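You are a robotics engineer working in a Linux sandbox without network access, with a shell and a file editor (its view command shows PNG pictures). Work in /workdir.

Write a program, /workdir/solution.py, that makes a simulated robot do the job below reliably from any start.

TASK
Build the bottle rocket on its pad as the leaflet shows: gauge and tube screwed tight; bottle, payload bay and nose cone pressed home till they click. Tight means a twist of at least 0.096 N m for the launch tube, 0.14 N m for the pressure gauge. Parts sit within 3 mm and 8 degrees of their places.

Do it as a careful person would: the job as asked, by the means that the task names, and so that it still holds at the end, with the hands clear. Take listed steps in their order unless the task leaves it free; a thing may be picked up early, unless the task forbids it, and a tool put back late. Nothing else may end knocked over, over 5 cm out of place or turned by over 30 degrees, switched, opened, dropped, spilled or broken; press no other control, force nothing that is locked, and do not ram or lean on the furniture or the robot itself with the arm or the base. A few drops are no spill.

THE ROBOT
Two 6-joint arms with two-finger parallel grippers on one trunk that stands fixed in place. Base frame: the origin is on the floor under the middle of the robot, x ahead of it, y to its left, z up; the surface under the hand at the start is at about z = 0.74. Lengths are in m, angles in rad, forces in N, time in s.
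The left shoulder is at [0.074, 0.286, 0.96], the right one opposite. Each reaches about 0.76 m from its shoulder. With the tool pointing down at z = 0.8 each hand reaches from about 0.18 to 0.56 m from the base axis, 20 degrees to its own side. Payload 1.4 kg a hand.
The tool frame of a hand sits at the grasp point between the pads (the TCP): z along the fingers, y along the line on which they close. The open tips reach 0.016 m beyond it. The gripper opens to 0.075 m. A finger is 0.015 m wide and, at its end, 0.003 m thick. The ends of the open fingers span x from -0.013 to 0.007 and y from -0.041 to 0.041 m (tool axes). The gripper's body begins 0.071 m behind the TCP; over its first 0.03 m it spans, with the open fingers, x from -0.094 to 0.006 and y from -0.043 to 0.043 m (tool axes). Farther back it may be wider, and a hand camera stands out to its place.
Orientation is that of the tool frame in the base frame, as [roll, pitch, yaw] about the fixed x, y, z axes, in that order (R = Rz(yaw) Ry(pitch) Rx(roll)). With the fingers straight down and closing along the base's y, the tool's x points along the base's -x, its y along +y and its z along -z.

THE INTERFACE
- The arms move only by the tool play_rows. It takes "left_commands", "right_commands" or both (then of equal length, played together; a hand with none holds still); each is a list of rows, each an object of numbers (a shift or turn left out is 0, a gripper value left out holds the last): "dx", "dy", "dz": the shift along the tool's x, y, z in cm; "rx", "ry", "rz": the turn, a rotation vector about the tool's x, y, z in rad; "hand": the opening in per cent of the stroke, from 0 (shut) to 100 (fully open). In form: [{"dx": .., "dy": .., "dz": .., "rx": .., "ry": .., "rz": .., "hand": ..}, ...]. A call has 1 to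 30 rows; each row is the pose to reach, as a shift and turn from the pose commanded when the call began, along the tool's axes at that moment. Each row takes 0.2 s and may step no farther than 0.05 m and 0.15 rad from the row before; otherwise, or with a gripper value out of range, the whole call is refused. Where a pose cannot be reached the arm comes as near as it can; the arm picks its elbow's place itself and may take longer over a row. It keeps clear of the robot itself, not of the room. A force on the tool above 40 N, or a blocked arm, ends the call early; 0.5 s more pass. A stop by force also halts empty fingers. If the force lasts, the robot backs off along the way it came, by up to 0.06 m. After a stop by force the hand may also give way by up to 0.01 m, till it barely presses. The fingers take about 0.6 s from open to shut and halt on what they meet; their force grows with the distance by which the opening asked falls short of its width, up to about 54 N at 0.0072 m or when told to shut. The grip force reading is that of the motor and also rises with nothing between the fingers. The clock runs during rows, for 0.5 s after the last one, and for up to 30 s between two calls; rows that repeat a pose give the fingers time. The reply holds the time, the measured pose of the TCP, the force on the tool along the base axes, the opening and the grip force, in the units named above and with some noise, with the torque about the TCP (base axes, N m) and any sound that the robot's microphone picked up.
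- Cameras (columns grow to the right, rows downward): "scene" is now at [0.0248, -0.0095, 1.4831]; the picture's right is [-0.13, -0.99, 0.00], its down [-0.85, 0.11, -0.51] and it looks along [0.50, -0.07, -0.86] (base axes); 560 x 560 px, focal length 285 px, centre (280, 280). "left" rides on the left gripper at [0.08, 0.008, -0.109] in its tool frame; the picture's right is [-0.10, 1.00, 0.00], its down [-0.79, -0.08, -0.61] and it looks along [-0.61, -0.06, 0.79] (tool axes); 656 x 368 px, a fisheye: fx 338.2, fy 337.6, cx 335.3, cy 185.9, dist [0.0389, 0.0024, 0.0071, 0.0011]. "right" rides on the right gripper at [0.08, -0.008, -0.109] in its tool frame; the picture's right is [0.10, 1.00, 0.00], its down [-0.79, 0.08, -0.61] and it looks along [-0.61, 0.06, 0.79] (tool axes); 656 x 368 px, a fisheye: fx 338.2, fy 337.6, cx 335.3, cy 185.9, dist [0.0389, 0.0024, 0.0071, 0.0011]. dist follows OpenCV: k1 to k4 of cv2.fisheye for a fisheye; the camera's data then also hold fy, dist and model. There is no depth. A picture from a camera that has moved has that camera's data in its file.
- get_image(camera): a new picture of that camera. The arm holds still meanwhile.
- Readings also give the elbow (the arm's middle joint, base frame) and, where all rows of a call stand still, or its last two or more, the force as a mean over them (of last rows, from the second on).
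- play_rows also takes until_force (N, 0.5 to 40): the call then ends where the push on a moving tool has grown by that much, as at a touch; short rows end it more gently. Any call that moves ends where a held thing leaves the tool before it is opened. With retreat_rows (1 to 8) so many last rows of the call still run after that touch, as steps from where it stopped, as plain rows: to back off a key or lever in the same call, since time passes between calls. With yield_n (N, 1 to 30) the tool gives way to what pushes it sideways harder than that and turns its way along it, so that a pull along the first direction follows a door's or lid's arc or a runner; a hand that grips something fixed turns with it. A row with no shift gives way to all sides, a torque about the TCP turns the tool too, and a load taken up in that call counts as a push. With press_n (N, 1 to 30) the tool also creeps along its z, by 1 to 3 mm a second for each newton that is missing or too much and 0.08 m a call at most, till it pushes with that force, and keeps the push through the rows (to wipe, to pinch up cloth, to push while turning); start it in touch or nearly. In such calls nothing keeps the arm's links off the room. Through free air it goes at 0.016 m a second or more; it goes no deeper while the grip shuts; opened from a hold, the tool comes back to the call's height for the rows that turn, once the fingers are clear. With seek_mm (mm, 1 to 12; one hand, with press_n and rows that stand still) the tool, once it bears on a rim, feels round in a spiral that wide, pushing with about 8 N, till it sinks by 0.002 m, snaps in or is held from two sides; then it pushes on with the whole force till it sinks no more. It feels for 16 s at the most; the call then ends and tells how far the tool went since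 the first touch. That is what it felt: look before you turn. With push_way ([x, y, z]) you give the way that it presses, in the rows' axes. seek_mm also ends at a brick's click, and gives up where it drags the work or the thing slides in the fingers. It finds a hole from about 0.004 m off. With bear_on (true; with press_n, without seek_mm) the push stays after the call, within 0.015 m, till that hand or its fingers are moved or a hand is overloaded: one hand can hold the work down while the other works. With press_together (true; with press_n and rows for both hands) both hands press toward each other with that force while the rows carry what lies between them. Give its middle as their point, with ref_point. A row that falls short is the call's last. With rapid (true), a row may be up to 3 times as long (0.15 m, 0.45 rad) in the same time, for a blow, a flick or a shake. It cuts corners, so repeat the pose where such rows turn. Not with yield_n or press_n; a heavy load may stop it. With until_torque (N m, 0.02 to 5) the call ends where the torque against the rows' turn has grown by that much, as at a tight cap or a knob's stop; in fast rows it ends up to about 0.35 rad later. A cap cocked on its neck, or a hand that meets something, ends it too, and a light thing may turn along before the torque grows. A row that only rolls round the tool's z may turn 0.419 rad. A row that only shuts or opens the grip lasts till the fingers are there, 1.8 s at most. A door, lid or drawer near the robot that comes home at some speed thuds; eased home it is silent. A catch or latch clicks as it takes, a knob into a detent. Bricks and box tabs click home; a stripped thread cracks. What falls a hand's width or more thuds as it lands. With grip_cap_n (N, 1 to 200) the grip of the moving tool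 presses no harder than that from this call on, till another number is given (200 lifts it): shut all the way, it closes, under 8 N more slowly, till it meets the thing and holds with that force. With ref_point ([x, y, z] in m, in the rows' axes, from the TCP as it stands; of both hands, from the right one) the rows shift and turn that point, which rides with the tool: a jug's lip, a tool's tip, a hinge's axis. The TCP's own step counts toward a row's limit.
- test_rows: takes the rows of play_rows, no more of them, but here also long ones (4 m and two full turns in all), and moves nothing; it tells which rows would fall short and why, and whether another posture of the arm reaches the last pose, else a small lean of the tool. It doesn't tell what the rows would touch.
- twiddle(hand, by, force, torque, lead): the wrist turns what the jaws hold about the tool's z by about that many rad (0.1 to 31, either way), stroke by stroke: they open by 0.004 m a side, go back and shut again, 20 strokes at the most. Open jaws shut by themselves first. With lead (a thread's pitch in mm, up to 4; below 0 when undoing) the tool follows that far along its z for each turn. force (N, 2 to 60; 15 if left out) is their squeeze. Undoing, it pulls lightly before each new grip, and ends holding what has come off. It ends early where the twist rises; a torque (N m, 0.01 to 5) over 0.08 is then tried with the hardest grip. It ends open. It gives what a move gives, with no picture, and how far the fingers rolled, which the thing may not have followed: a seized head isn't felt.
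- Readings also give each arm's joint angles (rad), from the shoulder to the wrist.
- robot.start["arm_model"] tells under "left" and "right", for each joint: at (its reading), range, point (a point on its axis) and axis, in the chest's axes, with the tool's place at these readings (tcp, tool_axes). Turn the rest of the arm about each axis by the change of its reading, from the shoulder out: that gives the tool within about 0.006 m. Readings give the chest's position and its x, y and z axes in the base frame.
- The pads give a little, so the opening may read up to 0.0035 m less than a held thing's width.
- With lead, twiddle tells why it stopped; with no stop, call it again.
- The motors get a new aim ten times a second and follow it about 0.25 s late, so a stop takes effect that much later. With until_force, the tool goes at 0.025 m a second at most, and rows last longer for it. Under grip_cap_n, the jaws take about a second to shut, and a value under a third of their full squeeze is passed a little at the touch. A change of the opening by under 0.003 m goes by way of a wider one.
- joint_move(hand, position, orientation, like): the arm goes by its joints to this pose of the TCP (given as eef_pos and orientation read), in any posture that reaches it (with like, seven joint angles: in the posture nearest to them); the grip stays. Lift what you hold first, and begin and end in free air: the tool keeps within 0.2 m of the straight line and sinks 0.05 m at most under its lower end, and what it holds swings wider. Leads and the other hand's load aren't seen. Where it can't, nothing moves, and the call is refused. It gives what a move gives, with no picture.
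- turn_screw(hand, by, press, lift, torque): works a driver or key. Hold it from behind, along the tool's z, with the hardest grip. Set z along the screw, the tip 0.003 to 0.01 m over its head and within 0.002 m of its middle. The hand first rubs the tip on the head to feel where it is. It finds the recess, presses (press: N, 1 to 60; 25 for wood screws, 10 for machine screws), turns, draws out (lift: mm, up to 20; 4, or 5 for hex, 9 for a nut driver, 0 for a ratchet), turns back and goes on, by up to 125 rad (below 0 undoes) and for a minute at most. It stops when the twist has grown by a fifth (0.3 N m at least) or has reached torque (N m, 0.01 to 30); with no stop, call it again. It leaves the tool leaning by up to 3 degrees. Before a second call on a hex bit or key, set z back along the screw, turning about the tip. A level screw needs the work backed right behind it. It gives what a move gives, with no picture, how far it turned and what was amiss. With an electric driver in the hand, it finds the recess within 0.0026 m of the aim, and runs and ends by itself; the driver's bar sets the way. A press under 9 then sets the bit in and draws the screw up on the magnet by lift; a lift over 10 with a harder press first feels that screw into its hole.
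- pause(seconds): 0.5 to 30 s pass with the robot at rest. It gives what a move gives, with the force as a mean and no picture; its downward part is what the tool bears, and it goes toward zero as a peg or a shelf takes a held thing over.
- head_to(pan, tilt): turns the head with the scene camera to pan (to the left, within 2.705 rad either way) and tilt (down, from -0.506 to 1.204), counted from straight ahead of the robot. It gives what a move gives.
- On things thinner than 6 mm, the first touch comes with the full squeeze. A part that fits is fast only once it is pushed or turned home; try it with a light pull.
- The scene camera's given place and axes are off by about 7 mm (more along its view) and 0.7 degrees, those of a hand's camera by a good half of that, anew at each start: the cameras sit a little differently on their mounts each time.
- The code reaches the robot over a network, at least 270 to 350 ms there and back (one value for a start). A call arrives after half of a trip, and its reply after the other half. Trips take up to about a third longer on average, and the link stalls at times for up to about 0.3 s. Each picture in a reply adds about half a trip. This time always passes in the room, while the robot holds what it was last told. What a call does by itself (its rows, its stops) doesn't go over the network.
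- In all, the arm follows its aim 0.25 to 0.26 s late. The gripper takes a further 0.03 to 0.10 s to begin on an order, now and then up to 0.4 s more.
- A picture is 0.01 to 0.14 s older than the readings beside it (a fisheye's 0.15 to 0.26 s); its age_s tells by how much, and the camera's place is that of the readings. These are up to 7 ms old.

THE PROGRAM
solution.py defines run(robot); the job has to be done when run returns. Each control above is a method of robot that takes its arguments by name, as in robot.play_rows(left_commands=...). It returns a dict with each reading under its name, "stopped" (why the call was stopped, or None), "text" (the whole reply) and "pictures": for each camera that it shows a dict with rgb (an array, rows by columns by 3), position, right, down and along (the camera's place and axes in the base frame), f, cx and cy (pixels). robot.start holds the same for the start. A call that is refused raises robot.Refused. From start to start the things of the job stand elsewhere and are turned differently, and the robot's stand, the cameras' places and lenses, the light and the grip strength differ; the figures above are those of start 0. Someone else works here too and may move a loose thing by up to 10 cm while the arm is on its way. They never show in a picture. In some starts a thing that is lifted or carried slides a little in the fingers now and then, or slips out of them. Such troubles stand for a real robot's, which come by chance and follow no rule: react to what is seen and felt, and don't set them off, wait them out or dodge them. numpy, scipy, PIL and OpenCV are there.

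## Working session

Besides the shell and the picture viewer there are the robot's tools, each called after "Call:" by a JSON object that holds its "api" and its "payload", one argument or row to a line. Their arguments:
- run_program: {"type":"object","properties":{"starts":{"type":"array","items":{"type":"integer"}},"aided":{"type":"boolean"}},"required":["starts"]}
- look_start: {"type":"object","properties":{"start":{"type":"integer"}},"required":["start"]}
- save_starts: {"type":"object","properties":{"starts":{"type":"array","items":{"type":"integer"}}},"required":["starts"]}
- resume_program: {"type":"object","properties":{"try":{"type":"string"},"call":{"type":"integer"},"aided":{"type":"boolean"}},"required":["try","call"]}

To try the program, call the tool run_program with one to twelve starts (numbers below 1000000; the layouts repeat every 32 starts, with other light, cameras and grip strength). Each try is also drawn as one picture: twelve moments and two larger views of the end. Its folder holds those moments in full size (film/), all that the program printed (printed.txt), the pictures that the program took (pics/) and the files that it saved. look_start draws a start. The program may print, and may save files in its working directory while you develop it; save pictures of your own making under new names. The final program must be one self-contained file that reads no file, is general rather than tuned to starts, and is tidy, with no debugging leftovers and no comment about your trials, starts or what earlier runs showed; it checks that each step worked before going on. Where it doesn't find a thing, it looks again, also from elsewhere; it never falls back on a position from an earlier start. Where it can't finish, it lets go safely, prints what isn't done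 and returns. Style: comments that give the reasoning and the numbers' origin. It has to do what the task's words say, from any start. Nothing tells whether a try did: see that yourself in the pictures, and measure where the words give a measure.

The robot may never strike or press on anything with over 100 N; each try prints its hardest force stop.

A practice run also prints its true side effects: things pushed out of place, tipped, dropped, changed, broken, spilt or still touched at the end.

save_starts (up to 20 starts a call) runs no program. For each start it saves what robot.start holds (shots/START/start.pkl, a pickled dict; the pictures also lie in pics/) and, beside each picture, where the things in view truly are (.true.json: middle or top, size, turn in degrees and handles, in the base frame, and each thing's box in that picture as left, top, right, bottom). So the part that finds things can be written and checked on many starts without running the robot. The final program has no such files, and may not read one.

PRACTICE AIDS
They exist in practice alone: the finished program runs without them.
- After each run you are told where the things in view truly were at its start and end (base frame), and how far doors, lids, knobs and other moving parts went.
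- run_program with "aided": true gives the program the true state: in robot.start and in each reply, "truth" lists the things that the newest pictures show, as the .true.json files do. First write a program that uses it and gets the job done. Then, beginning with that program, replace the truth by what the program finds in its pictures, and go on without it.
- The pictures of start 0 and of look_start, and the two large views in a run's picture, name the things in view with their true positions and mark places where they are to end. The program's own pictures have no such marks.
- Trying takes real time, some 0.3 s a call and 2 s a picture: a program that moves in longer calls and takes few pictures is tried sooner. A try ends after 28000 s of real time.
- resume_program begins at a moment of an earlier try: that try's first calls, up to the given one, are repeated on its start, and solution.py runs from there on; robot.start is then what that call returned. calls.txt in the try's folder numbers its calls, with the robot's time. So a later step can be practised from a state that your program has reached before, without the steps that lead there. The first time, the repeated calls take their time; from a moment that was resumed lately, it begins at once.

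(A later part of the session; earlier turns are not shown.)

```bash
cd /workdir && cat src/e_world.py src/h_space.py src/i_arm.py
```

```text
# ---------------------------------------------------------------------------
# What is where: one Kalman filter over the arms' errors, the cameras and the things
# ---------------------------------------------------------------------------

class Filter:
    def __init__(self):
        self.members = []
        self.P = np.zeros((0, 0))

    def enrol(self, member, sigma):
        """Give a member its share of the state, and return where that lies."""
        start = len(self.P)
        self.P = np.pad(self.P, (0, len(sigma)))
        self.P[start:, start:] = np.diag(np.square(sigma))
        self.members.append(member)
        return slice(start, len(self.P))

    def correct(self, step):
        for member in self.members:
            if step[member.at].any():
                member.correct(step[member.at])


class Node:
    """A frame that rides on a parent (None: the room). Its place there is being estimated."""

    def __init__(self, state, parent=None, local=np.eye(4), sigma=np.zeros(6)):
        self.state, self.parent, self.local = state, parent, local
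        self.at = state.enrol(self, sigma)

    def pose(self):
        return self.parent.pose() @ self.local if self.parent else self.local

    def place(self):
        return self.pose()[:3, 3]

    def jacobian(self):
        """The twist of this frame in the room for each unit of the state."""
        if self.parent:
            J, axes = self.parent.jacobian(), self.parent.pose()[:3, :3]
        else:
            J, axes = np.zeros((6, len(self.state.P))), np.eye(3)
        J[:, self.at] += pose_twists(self.place(), axes)
        return J

    def correct(self, step):
        self.local = nudged(self.local, step)

    def blur(self, sigma, pivot=None, axes=np.eye(3)):
        """Allow that it has shifted, and turned about a pivot; all is given in its parent's frame."""
        M = pose_twists(np.zeros(3) if pivot is None else pivot - self.local[:3, 3], axes)
        self.state.P[self.at, self.at] += M * np.square(sigma) @ M.T

    def put(self, parent, local, sigma, pivot=None):
        """Forget where it was."""
        self.parent, self.local = parent, local
        self.state.P[self.at] = self.state.P[:, self.at] = 0
        self.blur(sigma, pivot)


class Thing(Node):
    def __init__(self, state, kind, *where):
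        super().__init__(state, *where)
        self.kind, self.shape = kind, SHAPES[kind]
        self.found = self.parent is not None
        self.built = False      # it has been fitted to the rocket
        self.last_place = None

    def known(self):
        return self.found and (not isinstance(self.parent, Thing) or self.parent.known())

    def rides_on(self, other):
        return other in (self, self.parent) or isinstance(self.parent, Thing) and self.parent.rides_on(other)

    def middle(self):
        return carry(self.pose(), self.shape.centre)


class Finger(Node):
    """Seeing the fingers tells how the camera sits on the hand."""

    def __init__(self, arm, side):
        self.state, self.parent, self.side = arm.state, arm, side
        self.kind, self.shape = 'finger', FINGERS[side]

    @property
    def local(self):
        return frame([0, self.side * self.parent.gap / 2, 0])

    def jacobian(self):
        return self.parent.jacobian()


class ArmModel:
    """Where an arm truly is, given its readings.

    The readings are off by an offset in each joint, by the joints' give under the arm's weight,
    by a shift and tilt of the mount, and by a small rest that changes from posture to posture."""

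    TYPICAL = np.r_[np.zeros(6), 0, 0, 0.01, 0.008, np.zeros(4), -0.018, np.zeros(6)]
    DRIFT = six(0.7, 0.7, 0.7, 0.08, 0.08, 0.08)
    SPREAD = np.r_[0.015, 0.015, 0.02, 0.04, 0.04, 0.025, 0.001, 0.0015, 0.006, 0.008,
                   0.004, 0.004, 0.005, 0.004, 0.007, DRIFT]

    def __init__(self, state, name, start):
        self.state, self.name, self.side = state, name, 1 if name == 'left' else -1
        self.errors = self.TYPICAL.copy()
        self.at = state.enrol(self, self.SPREAD)
        self.q = None
        self.read(start)
        self.fingers = [Finger(self, side) for side in (-1, 1)]
        self.camera = Node(state, self, inv(self.reading) @ camera_pose(start['pictures'][name]),
                           six(3, 2.5, 4, 0.3, 0.3, 0.3))

    def read(self, reply):
        position, angles, self.gap, self.force, self.moment = (
            np.array(reply[f'{self.name}_{key}'])
            for key in ('eef_pos', 'orientation', 'finger_gap', 'wrist_force', 'moment'))
        self.reading = frame(position, Rotation.from_euler('xyz', angles).as_matrix())
        q = inverse(self.side, self.reading)
        if self.q is not None:
            rest = slice(self.at.stop - 6, self.at.stop)
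            keep = math.exp(-norm(q - self.q) / 0.4)
            self.errors[-6:] *= keep
            self.state.P[rest] *= keep
            self.state.P[:, rest] *= keep
            self.state.P[rest, rest] += np.diag(self.DRIFT ** 2 * (1 - keep ** 2))
        self.q = q
        self.correct(0)

    def correct(self, step):
        self.errors += step
        R = rot([*self.errors[13:15], 0])
        self.mount = frame(shoulder(self.side) - R @ shoulder(self.side) + self.errors[10:13], R)
        self.points, self.axes, self.tool = self.chain(self.q)

    def bend(self, q):
        bend = np.zeros_like(q) + self.errors[:6]
        bend[..., 1:5] += self.errors[6:10] * weight_torques(q)
        return bend

    def chain(self, q):
        """As forward(), but what is true when the joints read q."""
        points, axes, tool = forward(self.side, q + self.bend(q))
        return (carry(self.mount, points), axes @ self.mount[:3, :3].T,
                nudged(self.mount @ tool, self.errors[-6:]))

    def solve(self, T):
        """What the joints have to read for the tool to be truly at T."""
        q = inverse(self.side, inv(self.mount) @ nudged(T, -self.errors[-6:]))
        return q - self.bend(q - self.bend(q))

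    def pose(self):
        return self.tool

    def jacobian(self):
        J = np.zeros((6, len(self.state.P)))
        joints = twists(self.axes, self.points)
        J[:, self.at] = np.hstack([joints, joints[:, 1:5] * weight_torques(self.q),
                                   pose_twists(self.points[0])[:, :5],
                                   pose_twists(self.tool[:3, 3])])
        return J

    def bodies(self, camera):
        """What of this arm may hide things from a camera."""
        links = [(LINK, frame(a, onto(UP, b - a))) for a, b in zip(self.points[1:3], self.points[2:4])]
        case = [] if camera is self.camera else [(CAMERA_CASE, self.tool)]
        return ([(shape, T, None) for shape, T in links + case + [(PALM, self.tool)]]
                + [(finger.shape, finger.pose(), finger) for finger in self.fingers])


def camera_pose(picture):
    return frame(picture['position'], Rotation.from_matrix(
        np.array([picture[axis] for axis in ('right', 'down', 'along')]).T).as_matrix())


# ---------------------------------------------------------------------------
# Keeping clear of things
# ---------------------------------------------------------------------------

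ROOMY = 0.035       # clearances are not told apart beyond this
STROKE = 0.075      # the gripper's full opening


def finger_balls():
    """Balls (x, y, z, radius) that fill the finger on the +y side."""
    balls = []
    for z in (13.7, 8, 1, -7, -15, -24, -34, -45, -55):
        front, back, inner, outer, thin = (np.interp(-z, -FINGER[:, 0], c) for c in FINGER.T[1:])
        for share in np.linspace(0, 1, math.ceil((front - back) / (9 - min(z, 0) / 8)) + 1):
            r = (outer + share * (thin - outer) - inner) / 2
            balls.append((front - r + share * (back - front + 2 * r), inner + r, z, r))
    return np.array(balls) * MM


FINGER_BALLS = finger_balls()
# The gripper's body, its motor, the camera and its stalk; all are 4 mm larger than life.
BODY_BALLS = np.array(
    [(x, y, -84, 22) for x in (-78, -56, -32, -10) for y in (-38, -13, 13, 38)]
    + [(-44, 0, z, 42) for z in (-125, -160)] + [(80, y, -110, 19) for y in (-7, 7)]
    + [(x, 0, -128 + x / 5, 12) for x in (5, 25, 45, 62)]) * MM


def hand_balls(gap, load=np.zeros((0, 4))):
    """The hand's balls and those of its load, for an opening or for each of a stack of openings."""
    balls = np.vstack([BODY_BALLS, load, FINGER_BALLS, FINGER_BALLS * [1, -1, 1, 1]])
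    side = np.repeat([0, 0.5, -0.5], [len(BODY_BALLS) + len(load), len(FINGER_BALLS), len(FINGER_BALLS)])
    return balls + np.multiply.outer(gap, np.outer(side, [0, 1, 0, 0]))


def link_balls(points):
    """Balls along the forearm and the wrist."""
    share = np.linspace(0, 1, 6)[:, None]
    line = points[..., 2:3, :] * (1 - share) + points[..., 3:4, :] * share
    line = np.concatenate([line, points[..., 4:5, :]], -2)
    return np.concatenate([line, np.full(line.shape[:-1] + (1,), 0.055)], -1)


def placed(T, balls):
    centres = carry(T, balls[..., :3])
    return np.concatenate([centres, np.broadcast_to(balls[..., 3:], centres.shape[:-1] + (1,))], -1)


def room_between(a, b):
    """The narrowest gap between two sets of balls."""
    return (cdist(a[:, :3], b[:, :3]) - a[:, 3:] - b[:, 3]).min()


class Space:
    """What one arm has to keep clear of."""

    def __init__(self, world, arm, ignore=(), loaded=False, other_arm=True):
        self.arm = arm
        self.solids = [(inv(t.pose()), t.shape) for t in world.things if t.known()
                       and not any(t.rides_on(n) for n in (*ignore, arm))] + [(np.eye(4), TRUNK)]
        self.load = np.vstack([np.zeros((0, 4))] + [np.pad(carry(t.local, t.shape.skin), ((0, 0), (0, 1)))
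                                                    for t in world.things if loaded and t.parent is arm])
        other = world.arms[world.arms[0] is arm]
        self.other = np.vstack([link_balls(other.points), placed(other.tool, BODY_BALLS[::3]),
                                [[*other.tool[:3, 3], 0.05]]]) if other_arm else np.zeros((0, 4))

    def clearance(self, q, gap, grazing=False):
        """How far the arm stays from everything, for each of a stack of joint readings.

        With grazing, the fingertips may come down to the table."""
        points, _, tool = self.arm.chain(q)
        balls = np.concatenate([link_balls(points), placed(tool, hand_balls(gap, self.load))], 1)
        centres, radii = balls[..., :3].reshape(-1, 3), balls[..., 3].ravel()
        room = centres[:, 2] - radii - TABLE
        if grazing:
            room[(radii < 0.005) & (room > -0.0015)] += 0.01
        room = np.minimum(room, ROOMY)
        for T, shape in self.solids:
            middle = carry(inv(T), shape.centre)
            near = np.flatnonzero(centres[:, 2] - radii < middle[2] + shape.radius + ROOMY)
            near = near[norm(centres[near] - middle) - radii[near] < shape.radius + ROOMY]
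            if len(near):
                room[near] = np.minimum(room[near], shape.distance(carry(T, centres[near])) - radii[near])
        room = room.reshape(len(q), -1).min(1)
        coarse = balls[:, ::3]
        if len(self.other):
            apart = norm(coarse[:, :, None, :3] - self.other[:, :3]) - self.other[:, 3] - 0.02
            room = np.minimum(room, (apart.min(2) - coarse[..., 3]).min(1))
        # The arm's own foot is a column 0.05 m in radius under its shoulder.
        camera = carry(tool, BODY_BALLS[18, :3]) - shoulder(self.arm.side)
        return np.minimum(room, np.where(camera[:, 2] < 0.08, norm(camera[:, :2]) - 0.07, ROOMY))

    def sweep(self, a, b):
        """Joint readings from a to b, close enough together for nothing to slip between them."""
        return np.linspace(a, b, 2 + int(self.length(a, b) / 0.008))

    @staticmethod
    def length(a, b):
        """About how far the hand's farthest point goes; the figures are each joint's lever."""
        return norm((a - b) * [0.5, 0.5, 0.4, 0.24, 0.18, 0.12])

    def stops(self, start, goal):
        """Where a path may turn: above and behind both of its ends, and high over the table."""
        arm, poses = self.arm, []
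        for q in (start, goal):
            T = arm.chain(q)[2]
            back, home = -T[:3, 2], -level(q[0])
            poses += [shifted(T, way * far) for far in (0.03, 0.07, 0.13, 0.2)
                      for way in (UP, back, unit(UP + home), unit(UP + 3 * home))]
        for bearing in np.linspace(start[0], goal[0], 3):
            poses += [frame(shoulder(arm.side) + out * level(bearing) + up * UP, pointing(bearing, tilt))
                      for out, up, tilt in ((0.3, 0, 0.1), (0.45, 0.03, 0.55), (0.33, 0.17, 0.5),
                                            (0.48, 0.17, 0.9))]
        stops = arm.solve(np.array(poses))
        return np.vstack([start, goal, stops[slack(stops) > 0.03]])

    def path(self, goal, gap):
        """The shortest way by some stops that keeps clear, as closely spaced joint readings."""
        stops = self.stops(self.arm.q, goal)
        ends, at_ends = self.arm.chain(stops[:2])[2][:, :3, 3], self.clearance(stops[:2], gap)

        def spare(q, wanted):
            """Near its ends a path can't be asked for more room than the ends have."""
            away = norm(self.arm.chain(q)[2][:, None, :3, 3] - ends)
            asked = at_ends - 0.0015 + wanted * 10 * np.maximum(away - 0.05, 0)
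            return self.clearance(q, gap) - np.minimum(wanted, asked.min(1))

        for wanted in (0.025, 0.008):
            cost = self.length(stops[:, None], stops) + 0.03
            bad = spare(stops, wanted) < 0
            cost[bad] = cost[:, bad] = 0
            proved = set()
            for _ in range(120):
                _, before = dijkstra(cost, indices=1, return_predecessors=True)
                if before[0] < 0:
                    break
                route = [0]
                while route[-1] != 1:
                    route.append(before[route[-1]])
                legs = list(zip(route, route[1:]))
                for i, j in legs:
                    if (i, j) not in proved and spare(self.sweep(stops[i], stops[j]), wanted).min() < 0:
                        cost[i, j] = cost[j, i] = 0
                        break
                    proved.add((i, j))
                else:
                    return np.vstack([self.sweep(stops[i], stops[j])[1:] for i, j in legs])
        raise Trouble(f'no clear way for the {self.arm.name} arm')


# ---------------------------------------------------------------------------
# Moving an arm
# ---------------------------------------------------------------------------

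class Arm(ArmModel):
    """The poses given to these methods are where the tool is to be in truth."""

    def __init__(self, robot, state, name, start):
        super().__init__(state, name, start)
        self.robot = robot
        self.command = self.reading
        self.lead = np.zeros(6)     # what is added to a command, against sag and friction
        self.opening = STROKE
        self.parked = False
        self.stopped, self.heard = None, ''

    def play(self, commands, **options):
        """Play poses as the motors count them. Returns False if that was stopped on the way."""
        self.parked = False
        for first in range(0, len(commands), 30):
            batch = commands[first:first + 30]
            steps = inv(self.command) @ np.array(batch)
            rows = [dict(zip(('dx', 'dy', 'dz', 'rx', 'ry', 'rz', 'hand'),
                             map(float, (*100 * D[:3, 3], *rotvec(D), 100 * self.opening / STROKE))))
                    for D in steps]
            reply = self.robot.play_rows(**{f'{self.name}_commands': rows}, **options)
            self.read(reply)
            self.command = batch[-1]
            self.heard += str(reply.get('heard') or '')
            self.stopped = reply['stopped'] or ('out of reach' in reply['text'] and 'out of reach')
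            if self.stopped:
                self.command = self.reading
                return False
        return True

    def follow(self, q, pace=0.045, hold=0, **options):
        """Go along joint readings, at most pace (one figure, or one for each) in a row's time."""
        poses = np.concatenate([[self.command], nudged(forward(self.side, q)[2], self.lead)])
        steps = inv(poses[:-1]) @ poses[1:]
        pace = np.broadcast_to(pace, len(q))
        # A row may step 0.05 m and 0.15 rad; slow rows turn more slowly too.
        time = np.r_[0, np.cumsum(np.maximum(
            norm(steps[:, :3, 3]) / pace, norm(rotvec(steps)) / np.minimum(0.13, 8 * pace)) + 1e-9)]
        commands = []
        for t in np.linspace(0, time[-1], math.ceil(time[-1]) + 1)[1:]:
            i = min(np.searchsorted(time, t), len(q)) - 1
            share = (t - time[i]) / (time[i + 1] - time[i])
            commands.append(nudged(poses[i], share * offset(poses[i], poses[i + 1])))
        return self.play(commands + commands[-1:] * hold, **options)

    def reach(self, poses):
        q = self.solve(np.array(poses))
        if slack(q).min() < 0:
            raise Trouble(f'out of the {self.name} arm\'s reach')
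        return q

    def line(self, T, pace=0.015):
        """Go straight to T."""
        if not self.follow(self.reach([T]), pace):
            raise Trouble(f'the {self.name} arm was stopped: {self.stopped}')

    def settle(self, T, across=0.001, along=0.002, tries=4, pace=0.015):
        """Go straight to T, and correct until the readings agree: across and along the upright.
        The height is corrected only once, as the fingers may be standing on something."""
        self.line(T, pace)
        for again in range(tries):
            miss = offset(self.tool, T)
            if norm(miss[:2]) < across and (abs(miss[2]) < along or again) and norm(miss[3:]) < 0.012:
                return
            self.trim(T, [0.9, 0.9, 0 if again else 0.9, 0.7, 0.7, 0.7])
            self.line(T, pace)

    def trim(self, T, share=0.9, point=None):
        """From now on, make up for a share of the tool's miss of T, as it shows at some point."""
        miss = offset(self.tool, T)
        lever = np.zeros(3) if point is None else point - self.tool[:3, 3]
        miss[:3] += np.cross(miss[3:], lever)
        miss *= share
        miss[:3] -= np.cross(miss[3:], lever)
        self.lead = np.clip(self.lead + miss, -LEAD_LIMIT, LEAD_LIMIT)

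    def press(self, T, point, force):
        """With the tool at T, bear down on a point with so many N.

        Each joint is sent as far beyond as its share of the load calls for. A command that merely
        lay lower would also push outward, and cock the part."""
        torques = np.cross(self.axes, point - self.points) @ (-force * UP)
        if not self.follow(self.reach([T]) + torques / STIFFNESS, 0.008, hold=1):
            raise Trouble(f'the {self.name} arm was stopped: {self.stopped}')

    def grip(self, opening, squeeze=None):
        """Bring the fingers to an opening, pressing with no more than a squeeze in N on the way."""
        self.opening = min(opening, STROKE)
        self.play([self.command] * (6 if squeeze else 2), **({'grip_cap_n': squeeze} if squeeze else {}))

    def roll_lag(self):
        """By how much the last joint trails its command, clockwise."""
        return (inverse(self.side, self.command) - self.q)[5]

    def ease(self):
        """Stop pushing against whatever the hand has met."""
        self.line(self.tool)


LEAD_LIMIT = six(10, 10, 14, 2, 2, 2)       # more than sag and friction call for
STIFFNESS = np.array([120, 120, 120, 45, 11, 11])   # of the joints, in N m for each rad of lag
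```

```bash
cd /workdir && cat src/g_sight.py src/c_parts.py
```

```text
# ---------------------------------------------------------------------------
# Finding things and keeping track of them
# ---------------------------------------------------------------------------

# The colours by which each kind is sought, and the height and half width of that patch in mm.
# The large and striking come first, so that they are not taken for something smaller.
TELLTALES = dict(
    pad=(['green'], 22, 70), leaflet=(['green'], 41, 32), rack=(['wood', 'red'], 20, 55),
    stand=(['wood'], 20, 35), can=(['blue'], 35, 32), collar=(['yellow'], 28, 26),
    nose=(['red'], 45, 32), bay=(['white'], 22, 30), gauge=(['white', 'black'], 25, 20),
    chute=(['orange'], 22, 15), seal=(['black'], 5, 16), ballast=(['lead'], 12, 21),
    bottle=(['red'], 91, 22), tube=(['white'], 20, 14), fin=(['red'], 10, 22))
LEAFLET_PATCH = (0.143, 0.022, 0.041)       # its dark green picture of the rocket from above
FURNITURE = ('pad', 'leaflet', 'rack', 'stand')
# Scores of View.match(): enough from one picture, enough from several, and proof of absence.
SURE, SEEN, UNSEEN = 0.5, 0.33, -0.15
AREA = (0.49, 0), (0.35, 0.7)       # the middle and the half sizes of where things are sought
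first = operator.itemgetter(0)


def resting_poses(kind, fallen):
    """The ways in which a thing may stand or lie on a flat surface, its middle over the origin."""
    yaws = dict(can=np.arange(0, 90, 15), leaflet=np.arange(-115, -64, 5)).get(
        kind, np.arange(0, 360, 15) if kind in FURNITURE + ('fin',) else [0])
    turns = [rot_z(yaw * DEG) for yaw in yaws]
    if fallen and kind not in FURNITURE:
        if kind in ('gauge', 'collar', 'can', 'bottle', 'bay', 'ballast'):
            turns += [R @ rot_x(TURN / 2) for R in turns]
        rolls = dict(can=[45], fin=[0, 180], seal=[]).get(kind, [0])
        leans = dict(gauge=[58, 90], collar=[97]).get(kind, [90])
        turns += [rot_z(yaw * DEG) @ rot_x(tilt * DEG) @ rot_z(roll * DEG)
                  for yaw in range(0, 360, 20) for tilt in leans for roll in rolls]
    shape = SHAPES[kind]
    return [frame([*-(R @ shape.centre)[:2], -(shape.corners @ R[2]).min()], R) for R in turns]


class World:
    def __init__(self, start, make_arm):
        self.state = state = Filter()
        self.arms = [make_arm(state, name, start) for name in ('left', 'right')]
        self.head = Node(state, None, camera_pose(start['pictures']['scene']))
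        self.head_camera = Node(state, self.head, np.eye(4), six(5, 5, 8, 0.5, 0.5, 0.5))
        self.table_colours = {}
        self.parts = parts = {kind: Thing(state, kind) for kind in TELLTALES
                              if kind not in ('tube', 'fin')}
        parts['socket'] = Thing(state, 'socket', parts['pad'], frame(SOCKET_PLACE),
                                six(1, 1, 0.3, 0, 0, 0))
        parts['stud'] = Thing(state, 'stud', parts['pad'], frame(STUD_PLACE), six(2, 2, 0.5, 0, 0, 0))
        parts['tube'] = Thing(state, 'tube', parts['stand'], STAND_HOLE, six(2, 2, 0.5, 1, 1, 0))
        self.fins = [Thing(state, 'fin', parts['rack'], slot, six(2, 1, 0.3, 1, 0.3, 1))
                     for slot in RACK_SLOTS]
        self.things = [*parts.values(), *self.fins]
        self.scores = {}
        self.footprint = []     # places where things have stood, which therefore are table

    def bodies(self, camera, without=()):
        return ([body for arm in self.arms for body in arm.bodies(camera) if body[2] not in without]
                + [(thing.shape, thing.pose(), thing) for thing in self.things
                   if thing.known() and thing not in without] + [(TRUNK, np.eye(4), None)])

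    def group(self, node):
        """A node with all that rides on it."""
        return [node] + [t for t in self.things if t is not node and t.found and t.rides_on(node)]

    def ground(self, p):
        """The height of what a loose thing would lie on at p."""
        pad = self.parts['pad']
        on_pad = pad.found and (abs(carry(inv(pad.local), p)[:2]) < pad.shape.high[:2]).all()
        return TABLE + PAD_TOP * on_pad

    def posture(self):
        return [(arm.q, arm.gap) for arm in self.arms], self.head.local

    def revisit(self, views):
        """Each of some views in turn, with the robot as it stood for that picture."""
        now = self.posture()
        for view in [*views, None]:
            joints, self.head.local = view.posture if view else now
            for arm, (arm.q, arm.gap) in zip(self.arms, joints):
                arm.correct(0)
            if view:
                yield view

    def study(self, picture, camera, focus=(), widely=False):
        """Learn from a picture. The things in focus are checked more closely than the rest,
        and sought anew if they are not where they were."""
        view = View(picture, camera, self.posture())
        self.table_colours[camera] = view.read_colours(self.bodies(camera),
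                                                       self.table_colours.get(camera))
        self.scores, hints, nodes = {}, {}, []
        fingers = camera.parent.fingers if widely and camera is not self.head_camera else []
        for node in fingers + self.things:
            if node in fingers or node.known() and self.worth_fitting(view, node, focus):
                if self.track(view, node, node in focus, hints):
                    nodes.append(node)
        self.fit(view, [n for n in nodes if n in fingers or n.known()], hints)
        for thing in focus:
            if thing.parent is None and not (thing.found and self.scores.get(thing, 1) > SEEN):
                self.find(thing, [view], SURE)
        return view

    @staticmethod
    def worth_fitting(view, thing, focus):
        middle = thing.middle()
        pixels = thing.shape.radius * view.scale(middle)
        near = any(t.rides_on(thing) for t in focus) or view.scale(middle) > 600 or not focus
        return thing.kind != 'leaflet' and near and pixels > 4 and view.shows(view.project(middle), -0.7 * pixels)

    def pixel_spread(self, view, node, X, own=False):
        """The covariance of where X shows in the picture; with own, from the node's place alone."""
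        J = view.slopes(np.array([X, X]), np.eye(2)) @ (node.jacobian() - view.camera.jacobian())
        at = node.at if own else slice(None)
        return J[:, at] @ self.state.P[at, at] @ J[:, at].T

    def track(self, view, node, closely, hints):
        """Check by its colours where a node shows. Returns whether its edges should be fitted."""
        X = carry(node.pose(), node.shape.centre)
        loose = isinstance(node, Thing) and not isinstance(node.parent, Thing)
        if isinstance(node, Thing) and not (loose or closely):
            if np.trace(self.pixel_spread(view, node, X, own=True)) < 3 ** 2:
                return True
        spread = self.pixel_spread(view, node, X)
        reach = 3 * math.sqrt(np.linalg.eigvalsh(spread)[1]) + 3 + loose * 0.012 * view.scale(X)
        group = self.group(node)
        score, share, shift, noise = view.match([(n.shape, n.pose(), n) for n in group],
                                                self.bodies(view.camera, group), min(reach, 70))
        if shift is None or share < 0.2:
            return False
        if share > 0.4:
            self.scores[node] = score
        if score < 0.15:
            if isinstance(node, Thing) and node.parent is None and score < UNSEEN and share > 0.7:
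                self.lose(node)
            return score > -0.1 and np.trace(spread) < 3 ** 2
        if loose and shift @ np.linalg.solve(spread + noise, shift) > 3.5 ** 2:
            if node.parent is None:
                node.blur(six(15, 15, 0, 0, 0, 5))
            elif node.parent is view.camera.parent:
                node.blur(six(8, 0.3, 8, 0.3, 8, 0.3))      # it has slid between the pads
            else:
                return True
        hints[node] = node.shape.centre, view.project(X) + shift, noise
        return True

    @staticmethod
    def lose(thing):
        thing.last_place = thing.place()
        thing.parent, thing.found, thing.built = None, False, False

    def trial(self, view, thing, T, reach, detail=26):
        """How well a thing shows within reach of the pose T: the score, its weight as evidence,
        the best pose, and a hint for fit()."""
        group, X = self.group(thing), carry(T, thing.shape.centre)
        pixels = view.scale(X) * thing.shape.radius
        if not view.shows(view.project(X), -0.5 * pixels):
            return 0, 0, T, None
        score, share, shift, noise = view.match(
            [(n.shape, T @ inv(thing.pose()) @ n.pose(), None) for n in group],
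            self.bodies(view.camera, group), reach * view.scale(X) + 2, detail)
        if shift is None or share < (0.3 if thing.kind in FURNITURE else 0.5):
            return 0, 0, T, None
        uv = view.project(X) + shift
        return (score, share * min(1, pixels / 16), shifted(T, view.on_plane(uv, X[2]) - X),
                (thing.shape.centre, uv, noise))

    def free(self, thing, T):
        """Whether a thing could be at T without reaching deep into another."""
        points = carry(T, np.vstack([thing.shape.skin, thing.shape.centre]))
        return all(t.shape.distance(carry(inv(t.pose()), points)).min() > -0.005
                   for t in self.things if t.known() and not t.rides_on(thing))

    def sightings(self, view, thing, fallen):
        """The poses, with their scores, in which a thing would best explain patches of its colour."""
        colours, height, half = TELLTALES[thing.kind]
        poses, reach = resting_poses(thing.kind, fallen), min(0.5 * thing.shape.radius + 0.01, 0.07)
        others = self.bodies(view.camera, self.group(thing))
        for uv in self.patches(view, others, colours, height * MM, half * MM):
            floor = TABLE if thing.kind in FURNITURE else self.ground(view.on_plane(uv, TABLE + 0.02))
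            tried = []
            for T in poses:
                patch = carry(T, LEAFLET_PATCH if thing.kind == 'leaflet' else thing.shape.centre)
                up = patch[2] if fallen else height * MM
                T = shifted(T, [*(view.on_plane(uv, floor + up) - patch)[:2], floor])
                tried.append(self.trial(view, thing, T, reach, 16))
            T = max(tried, key=first)[2]
            score, weight, T, _ = max(
                (self.trial(view, thing, swung(T, carry(T, thing.shape.centre), rot_z(yaw * DEG)),
                            0.3 * reach) for yaw in ((0, -5, 5) if len(poses) > 1 else (0,))), key=first)
            if score > 0.05 and (abs(T[:2, 3] - AREA[0]) < AREA[1]).all() and (
                    thing.kind in FURNITURE or self.free(thing, T)):
                yield score * weight ** 0.3, T

    def find(self, thing, views, needed=SEEN, fallen=True):
        """Put a thing where some views agree best that it is. Returns whether there is such a place."""

        def poll(T):
            votes = [self.trial(view, thing, T, 0.008) for view in self.revisit(views)]
            scores, weights = np.array([vote[:2] for vote in votes]).T
            return scores @ weights / (weights.sum() + 0.1), votes

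        poses = [thing.pose()] * thing.found
        polls = [poll(T) for T in poses]
        if not polls or polls[0][0] < SURE + 0.1:
            for _, T in sorted((sighting for view in self.revisit(views)
                                for sighting in self.sightings(view, thing, fallen)), key=first)[::-1]:
                apart = [norm(offset(T, P) / six(15, 15, 15, 30, 30, 30)) for P in poses]
                if len(poses) < 6 and min(apart, default=9) > 1:
                    poses.append(T)
                    polls.append(poll(T))
        score, votes = max(polls, key=first, default=(-1, None))
        self.polls = [(round(float(s), 2), T[:2, 3].round(2).tolist()) for (s, _), T in zip(polls, poses)] #DEV
        if thing.kind == 'leaflet':
            needed *= 0.5       # its print and the wall behind it cost it half of its score
        if thing.found and (score < needed or score < polls[0][0] + 0.1):
            if polls[0][0] < UNSEEN:
                self.lose(thing)
            return thing.found
        if score < needed:
            return False
        T = max(votes, key=lambda vote: vote[0] * vote[1])[2]
        if len(resting_poses(thing.kind, fallen)) > 1:
            turned = [swung(T, T[:3, 3], rot_z(yaw * DEG)) for yaw in (0, -3, 3, -7, 7)]
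            (score, votes), T = max(((poll(T), T) for T in turned), key=lambda p: p[0][0])
        thing.put(None, T, six(30, 30, 0.1, 0, 0, 8) if abs(T[2, 2]) > 0.99 else six(30, 30, 2, 6, 6, 12),
                  carry(T, thing.shape.centre))
        thing.found, self.scores[thing] = True, score
        for view, (fits, _, _, hint) in zip(self.revisit(views), votes):
            if fits > SEEN / 2:
                self.fit(view, self.group(thing), {thing: hint})
        self.footprint.append(thing.place()[:2])
        return True

    @staticmethod
    def patches(view, bodies, colours, height, half):
        """The pixels of up to three patches of these colours that no known body accounts for."""
        cell = max(0.004, half / 4)
        xy = grid(np.subtract(*AREA) - 0.03, (np.add(AREA[1], 0.03) * 2 / cell).astype(int), cell)
        uv = view.project(np.dstack([xy, np.full(xy.shape[:2], TABLE + height)]))
        like = np.max([view.like(COLOURS.index(c), uv) for c in colours], 0) * view.shows(uv)
        likely = like > 0.3
        like[likely] -= view.like(view.cast(bodies, uv[likely])[3], uv[likely])
        like = np.float32(np.maximum(like, 0) * likely)
        inner, outer = (cv2.GaussianBlur(like, (0, 0), k * half / cell) for k in (0.55, 1.5))
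        contrast = inner - outer
        peaks = (contrast >= cv2.dilate(contrast, np.ones((7, 7)))) & (contrast > 0.08)
        return uv[peaks][np.argsort(-contrast[peaks])[:3]]

    def fit(self, view, nodes, hints):
        """Update the filter with the nodes' edges, seeking them ever nearer to where they should be."""
        if not nodes:
            return
        state, total, samples = self.state, np.zeros(len(self.state.P)), {}
        for i, reach in enumerate((0, 8, 5, 3, 2, 2)):
            if i in (1, 3):
                samples = view.outlines(nodes, self.bodies(view.camera))
            H, b, camera = np.zeros_like(state.P), np.zeros_like(total), view.camera.jacobian()
            for node in nodes:
                A, g = self.evidence(view, node, samples.get(node), hints.get(node), reach)
                J = node.jacobian() - camera
                H += J.T @ A @ J
                b += J.T @ g
            P = np.linalg.solve(np.eye(len(H)) + state.P @ H, state.P)
            step = P @ (b + H @ total) - total
            state.correct(step)
            total += step
        state.P = (P + P.T) / 2

    @staticmethod
    def evidence(view, node, samples, hint, reach):
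        """What the picture says of a node's twist against the camera: information matrix and vector."""
        T = node.pose()
        A, g = np.zeros((6, 6)), np.zeros(6)
        if samples and len(samples[0]) > 5:
            edges, colours, side = samples
            X, uv, normal, _ = view.edge_places(T, edges)
            miss, quality = view.find_edges(uv, normal, colours, reach)
            noise = 0.3 * reach
            weight = quality / (1 + (miss / noise) ** 2) ** 1.5 / noise ** 2
            # Blur makes an outline seem up to 0.4 pixels too wide or narrow all round.
            rows = np.c_[view.slopes(X, normal), side]
            A, g = rows.T * weight @ rows, rows.T @ (weight * miss)
            share = A[:6, 6] / (A[6, 6] + 0.4 ** -2)
            A, g = A[:6, :6] - np.outer(share, A[6, :6]), g[:6] - share * g[6]
        if hint:
            X = carry(T, hint[0])
            rows = view.slopes(np.array([X, X]), np.eye(2))
            miss = hint[1] - view.project(X)
            doubt = 1 + (reach > 0) * miss @ np.linalg.solve(hint[2], miss) / 2
            weighted = np.linalg.solve(hint[2] * doubt, rows)
            A, g = A + rows.T @ weighted, g + weighted.T @ miss
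        # However many edges agree, the model's own errors set a floor to what they can tell.
        X = carry(T, node.shape.centre)
        ray = X - view.camera.place()
        across, turn = 0.15 * MM + 0.3 / view.scale(X), 0.1 * DEG + 0.2 * MM / node.shape.radius
        along = across + norm(ray) * (0.002 + 0.25 * MM / node.shape.radius)
        floor = pose_twists(X, onto(UP, ray)) * [across, across, along, *[turn] * 3]
        damp = np.linalg.inv(np.eye(6) + A @ floor @ floor.T)
        return damp @ A, damp @ g


# ---------------------------------------------------------------------------
# The things on the table and the robot's own body, as measured from pictures
# ---------------------------------------------------------------------------

# Each part's frame has its origin in the middle of its foot (a fin's: under the back of its
# T-shaped root, x toward the tip). The colour 'any' stands for what is clear or has no one colour.
COLOURS = ['table', 'green', 'red', 'yellow', 'blue', 'orange', 'wood', 'white', 'grey', 'lead',
           'black', 'brass', 'paper', 'hand', 'any']
ANY = COLOURS.index('any')
PAD_TOP = 22 * MM
SOCKET_PLACE, STUD_PLACE = (-0.028, -0.001, PAD_TOP), (0.0835, -0.0365, PAD_TOP)
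RACK_SLOTS = [frame([-0.0255, y, 0.006]) for y in (-0.063, -0.021, 0.021, 0.063)]
STAND_HOLE = frame([-0.05, 0, 0.006])
RAILS = [frame(0.0305 * level(k * TURN / 4) + 0.0115 * UP, rot_z(k * TURN / 4)) for k in range(4)]


def ring(colour, inner, outer, height):
    profile = [(inner, 0), (outer, 0), (outer, height), (inner, height), (inner, 0)]
    return Shape().turned(colour, profile, soft=[4]).post(outer, 0, height)


def can_shape():
    can = Shape().turned('blue', [(19.4, 0), (29.7, 0), (29.7, 63), (27.8, 63), (27.8, 12),
                                  (19.4, 2), (19.4, 0)], soft=[4, 5])
    for k, s in itertools.product(range(4), (-1, 1)):
        place = frame(R=rot_z(k * TURN / 4))
        can.box('blue', (28.5, 38), (s * 5.6, s * 8), (8, 55.8), place=place)
        can.box('blue', (35.1, 37.99), (s * 2.65, s * 6), (8.01, 55.79), place=place)
    return can.post(30, 0, 63).solid((-38, 38), (-8, 8), (8, 56)).solid((-8, 8), (-38, 38), (8, 56))


def fin_shape():
    blade = [(3, 0), (55.1, 0), (55.1, 21.2), (11.9, 64), (3, 64)]
    fin = Shape().box('red', (0, 4.1), (-5, 5), (0, 64)).solid((0, 4), (-5, 5), (0, 64))
    for x, z in (55, 26), (45, 37), (34, 48), (23, 58), (13, 64):
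        fin.solid((0, x), (-2, 2), (0, z))
    return fin.block('red', [(x, y, z) for x, z in blade for y in (-2, 2)])


def rack_shape():
    rack = Shape().box('wood', (-42, 42), (-80.5, 80.5), (0, 5.5))
    for slot, s in itertools.product(RACK_SLOTS, (-1, 1)):
        rack.box('wood', (9, 51), (s * 2.5, s * 7), (-1, 9), place=slot, edges=False)
    return rack.solid((-42, 42), (-81, 81), (0, 6)).solid((-17, 26), (-70, 70), (0, 15))


def leaflet_shape():
    """A card that leans back on a folded foot; x runs along it, y away from its reader."""
    slope = frame(R=rot_x(-0.5))
    sheet = (Shape().box('paper', (-210, 210), (0, 2), (0, 302), place=slope)
             .box('green', (94, 191), (-0.2, 1), (18, 75), place=slope))
    for z in range(0, 260, 20):
        sheet.solid((-215, 215), (0.54 * z - 3, 190), (z, z + 20))
    return sheet


SHAPES = {name: shape.done() for name, shape in dict(
    pad=Shape().box('green', (-113, 113), (-70, 70), (0, 20.5))
    .solid((-113, 113), (-70, 70), (0, 22)).solid((113, 133), (-30, 30), (0, 16)),
    socket=Shape().turned('grey', [(16.1, -1), (16.1, 20), (11.7, 20), (10.2, 18), (10.2, 2),
                                   (0, 2)], soft=[4]).post(16, 0, 20),
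    stud=Shape().turned('brass', [(5, -1), (5, 9), (4, 10), (0, 10)], soft=[1]).post(6, 0, 12),
    rack=rack_shape(),
    stand=Shape().box('wood', (-85.5, 85.5), (-32, 32), (0, 22))
    .solid((-86, 86), (-32, 32), (0, 22)),
    leaflet=leaflet_shape(),
    gauge=Shape().turned('brass', [(0, 0), (11.5, 0), (11.5, 13.2, 'black'), (19.7, 13.2),
                                   (19.7, 28), (18, 28, 'white'), (0, 28)])
    .post(12, 0, 13).post(20, 13, 28),
    tube=ring('white', 6.5, 10, 95),
    seal=ring('black', 10.5, 16.5, 7.4),
    collar=Shape().turned('yellow', [(17.3, 0), (29.1, 0), (29.1, 4.4), (23.9, 4.4), (23.9, 46),
                                     (17.3, 46), (17.3, 0)], soft=[6]).post(29, 0, 5).post(24, 0, 46),
    can=can_shape(),
    fin=fin_shape(),
    bottle=Shape().turned('any', [(13, 0), (13, 9.6, 'red'), (13, 15.3, 'any'), (15, 18), (13, 22),
                                  (25, 60), (26, 78.3, 'red'), (26, 87.3, 'any'), (26, 94.8, 'red'),
                                  (26, 103.8, 'any'), (25.5, 132), (18, 139), (0, 139)])
    .post(16, 0, 40).post(26, 40, 139),
    bay=Shape().turned('white', [(0, 0), (30.2, 0), (30.2, 24), (26.2, 24), (26.2, 32.6),
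                                 (23.3, 32.6), (23.3, 24), (0, 24)]).post(30, 0, 24).post(26, 0, 33),
    ballast=Shape().turned('lead', [(0, 0), (21.25, 0), (21.25, 18), (14.5, 18), (14.5, 12.9),
                                    (0, 12.9)]).post(21.3, 0, 18),
    chute=Shape().turned('orange', [(0, 0), (10.7, 0), (13.6, 2.9), (13.6, 14.9, 'white'),
                                    (13.6, 19.5, 'orange'), (13.6, 31.1), (10.7, 34), (0, 34)])
    .post(14, 0, 34),
    nose=Shape().turned('red', [(0, 0), (29.1, 0), (29.2, 20), (29.6, 35), (28.3, 50), (24.5, 62),
                                (17.7, 75), (11, 84), (5.7, 90.5), (0, 93)])
    .post(29.6, 0, 56).post(24, 0, 72).post(15, 0, 87).post(6, 0, 93),
).items()}

# A finger's cross-sections from the tip back: z, x of its front and back, y of its inner and
# outer face at the front, y of its outer face at the back; y counts from where the pads meet.
FINGER = np.array([(15.0, 6.6, -5.7, 0.0, 2.65, 2.65),
                   (-12.1, 6.5, -28.4, 0.65, 7.6, 5.0),
                   (-50.5, 6.7, -64.7, 3.7, 23.3, 9.0),
                   (-60.0, 4.5, -80.0, 4.5, 25.2, 12.0)])


def finger_shape(side):
    finger = Shape()
    rings = [[(front, side * inner, z), (front, side * outer, z), (back, side * inner, z),
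              (back, side * thin, z)] for z, front, back, inner, outer, thin in FINGER]
    for a, b in zip(rings, rings[1:]):
        finger.block('hand', a + b)
    return finger.done()


FINGERS = {side: finger_shape(side) for side in (-1, 1)}
# The gripper's body with its slides, its motor, and the camera on its stalk, in the tool's frame.
PALM = (Shape().box('any', (-94, 8), (-58, 58), (-101, -61))
        .box('any', (-80, -8), (-36, 36), (-200, -101))
        .box('any', (-10, 66), (-12, 12), (-135, -112)).done())
CAMERA_CASE = Shape().box('any', (62, 100), (-24, 24), (-132, -92)).done()
TRUNK = (Shape().box('any', (-80, 160), (-435, 435), (795, 857))
         .solid((-80, 165), (-440, 440), (790, 862)).post(60, 857, 1500).done())
LINK = Shape().turned('any', [(0, -50), (56, -50), (56, 310), (0, 310)]).done()
```

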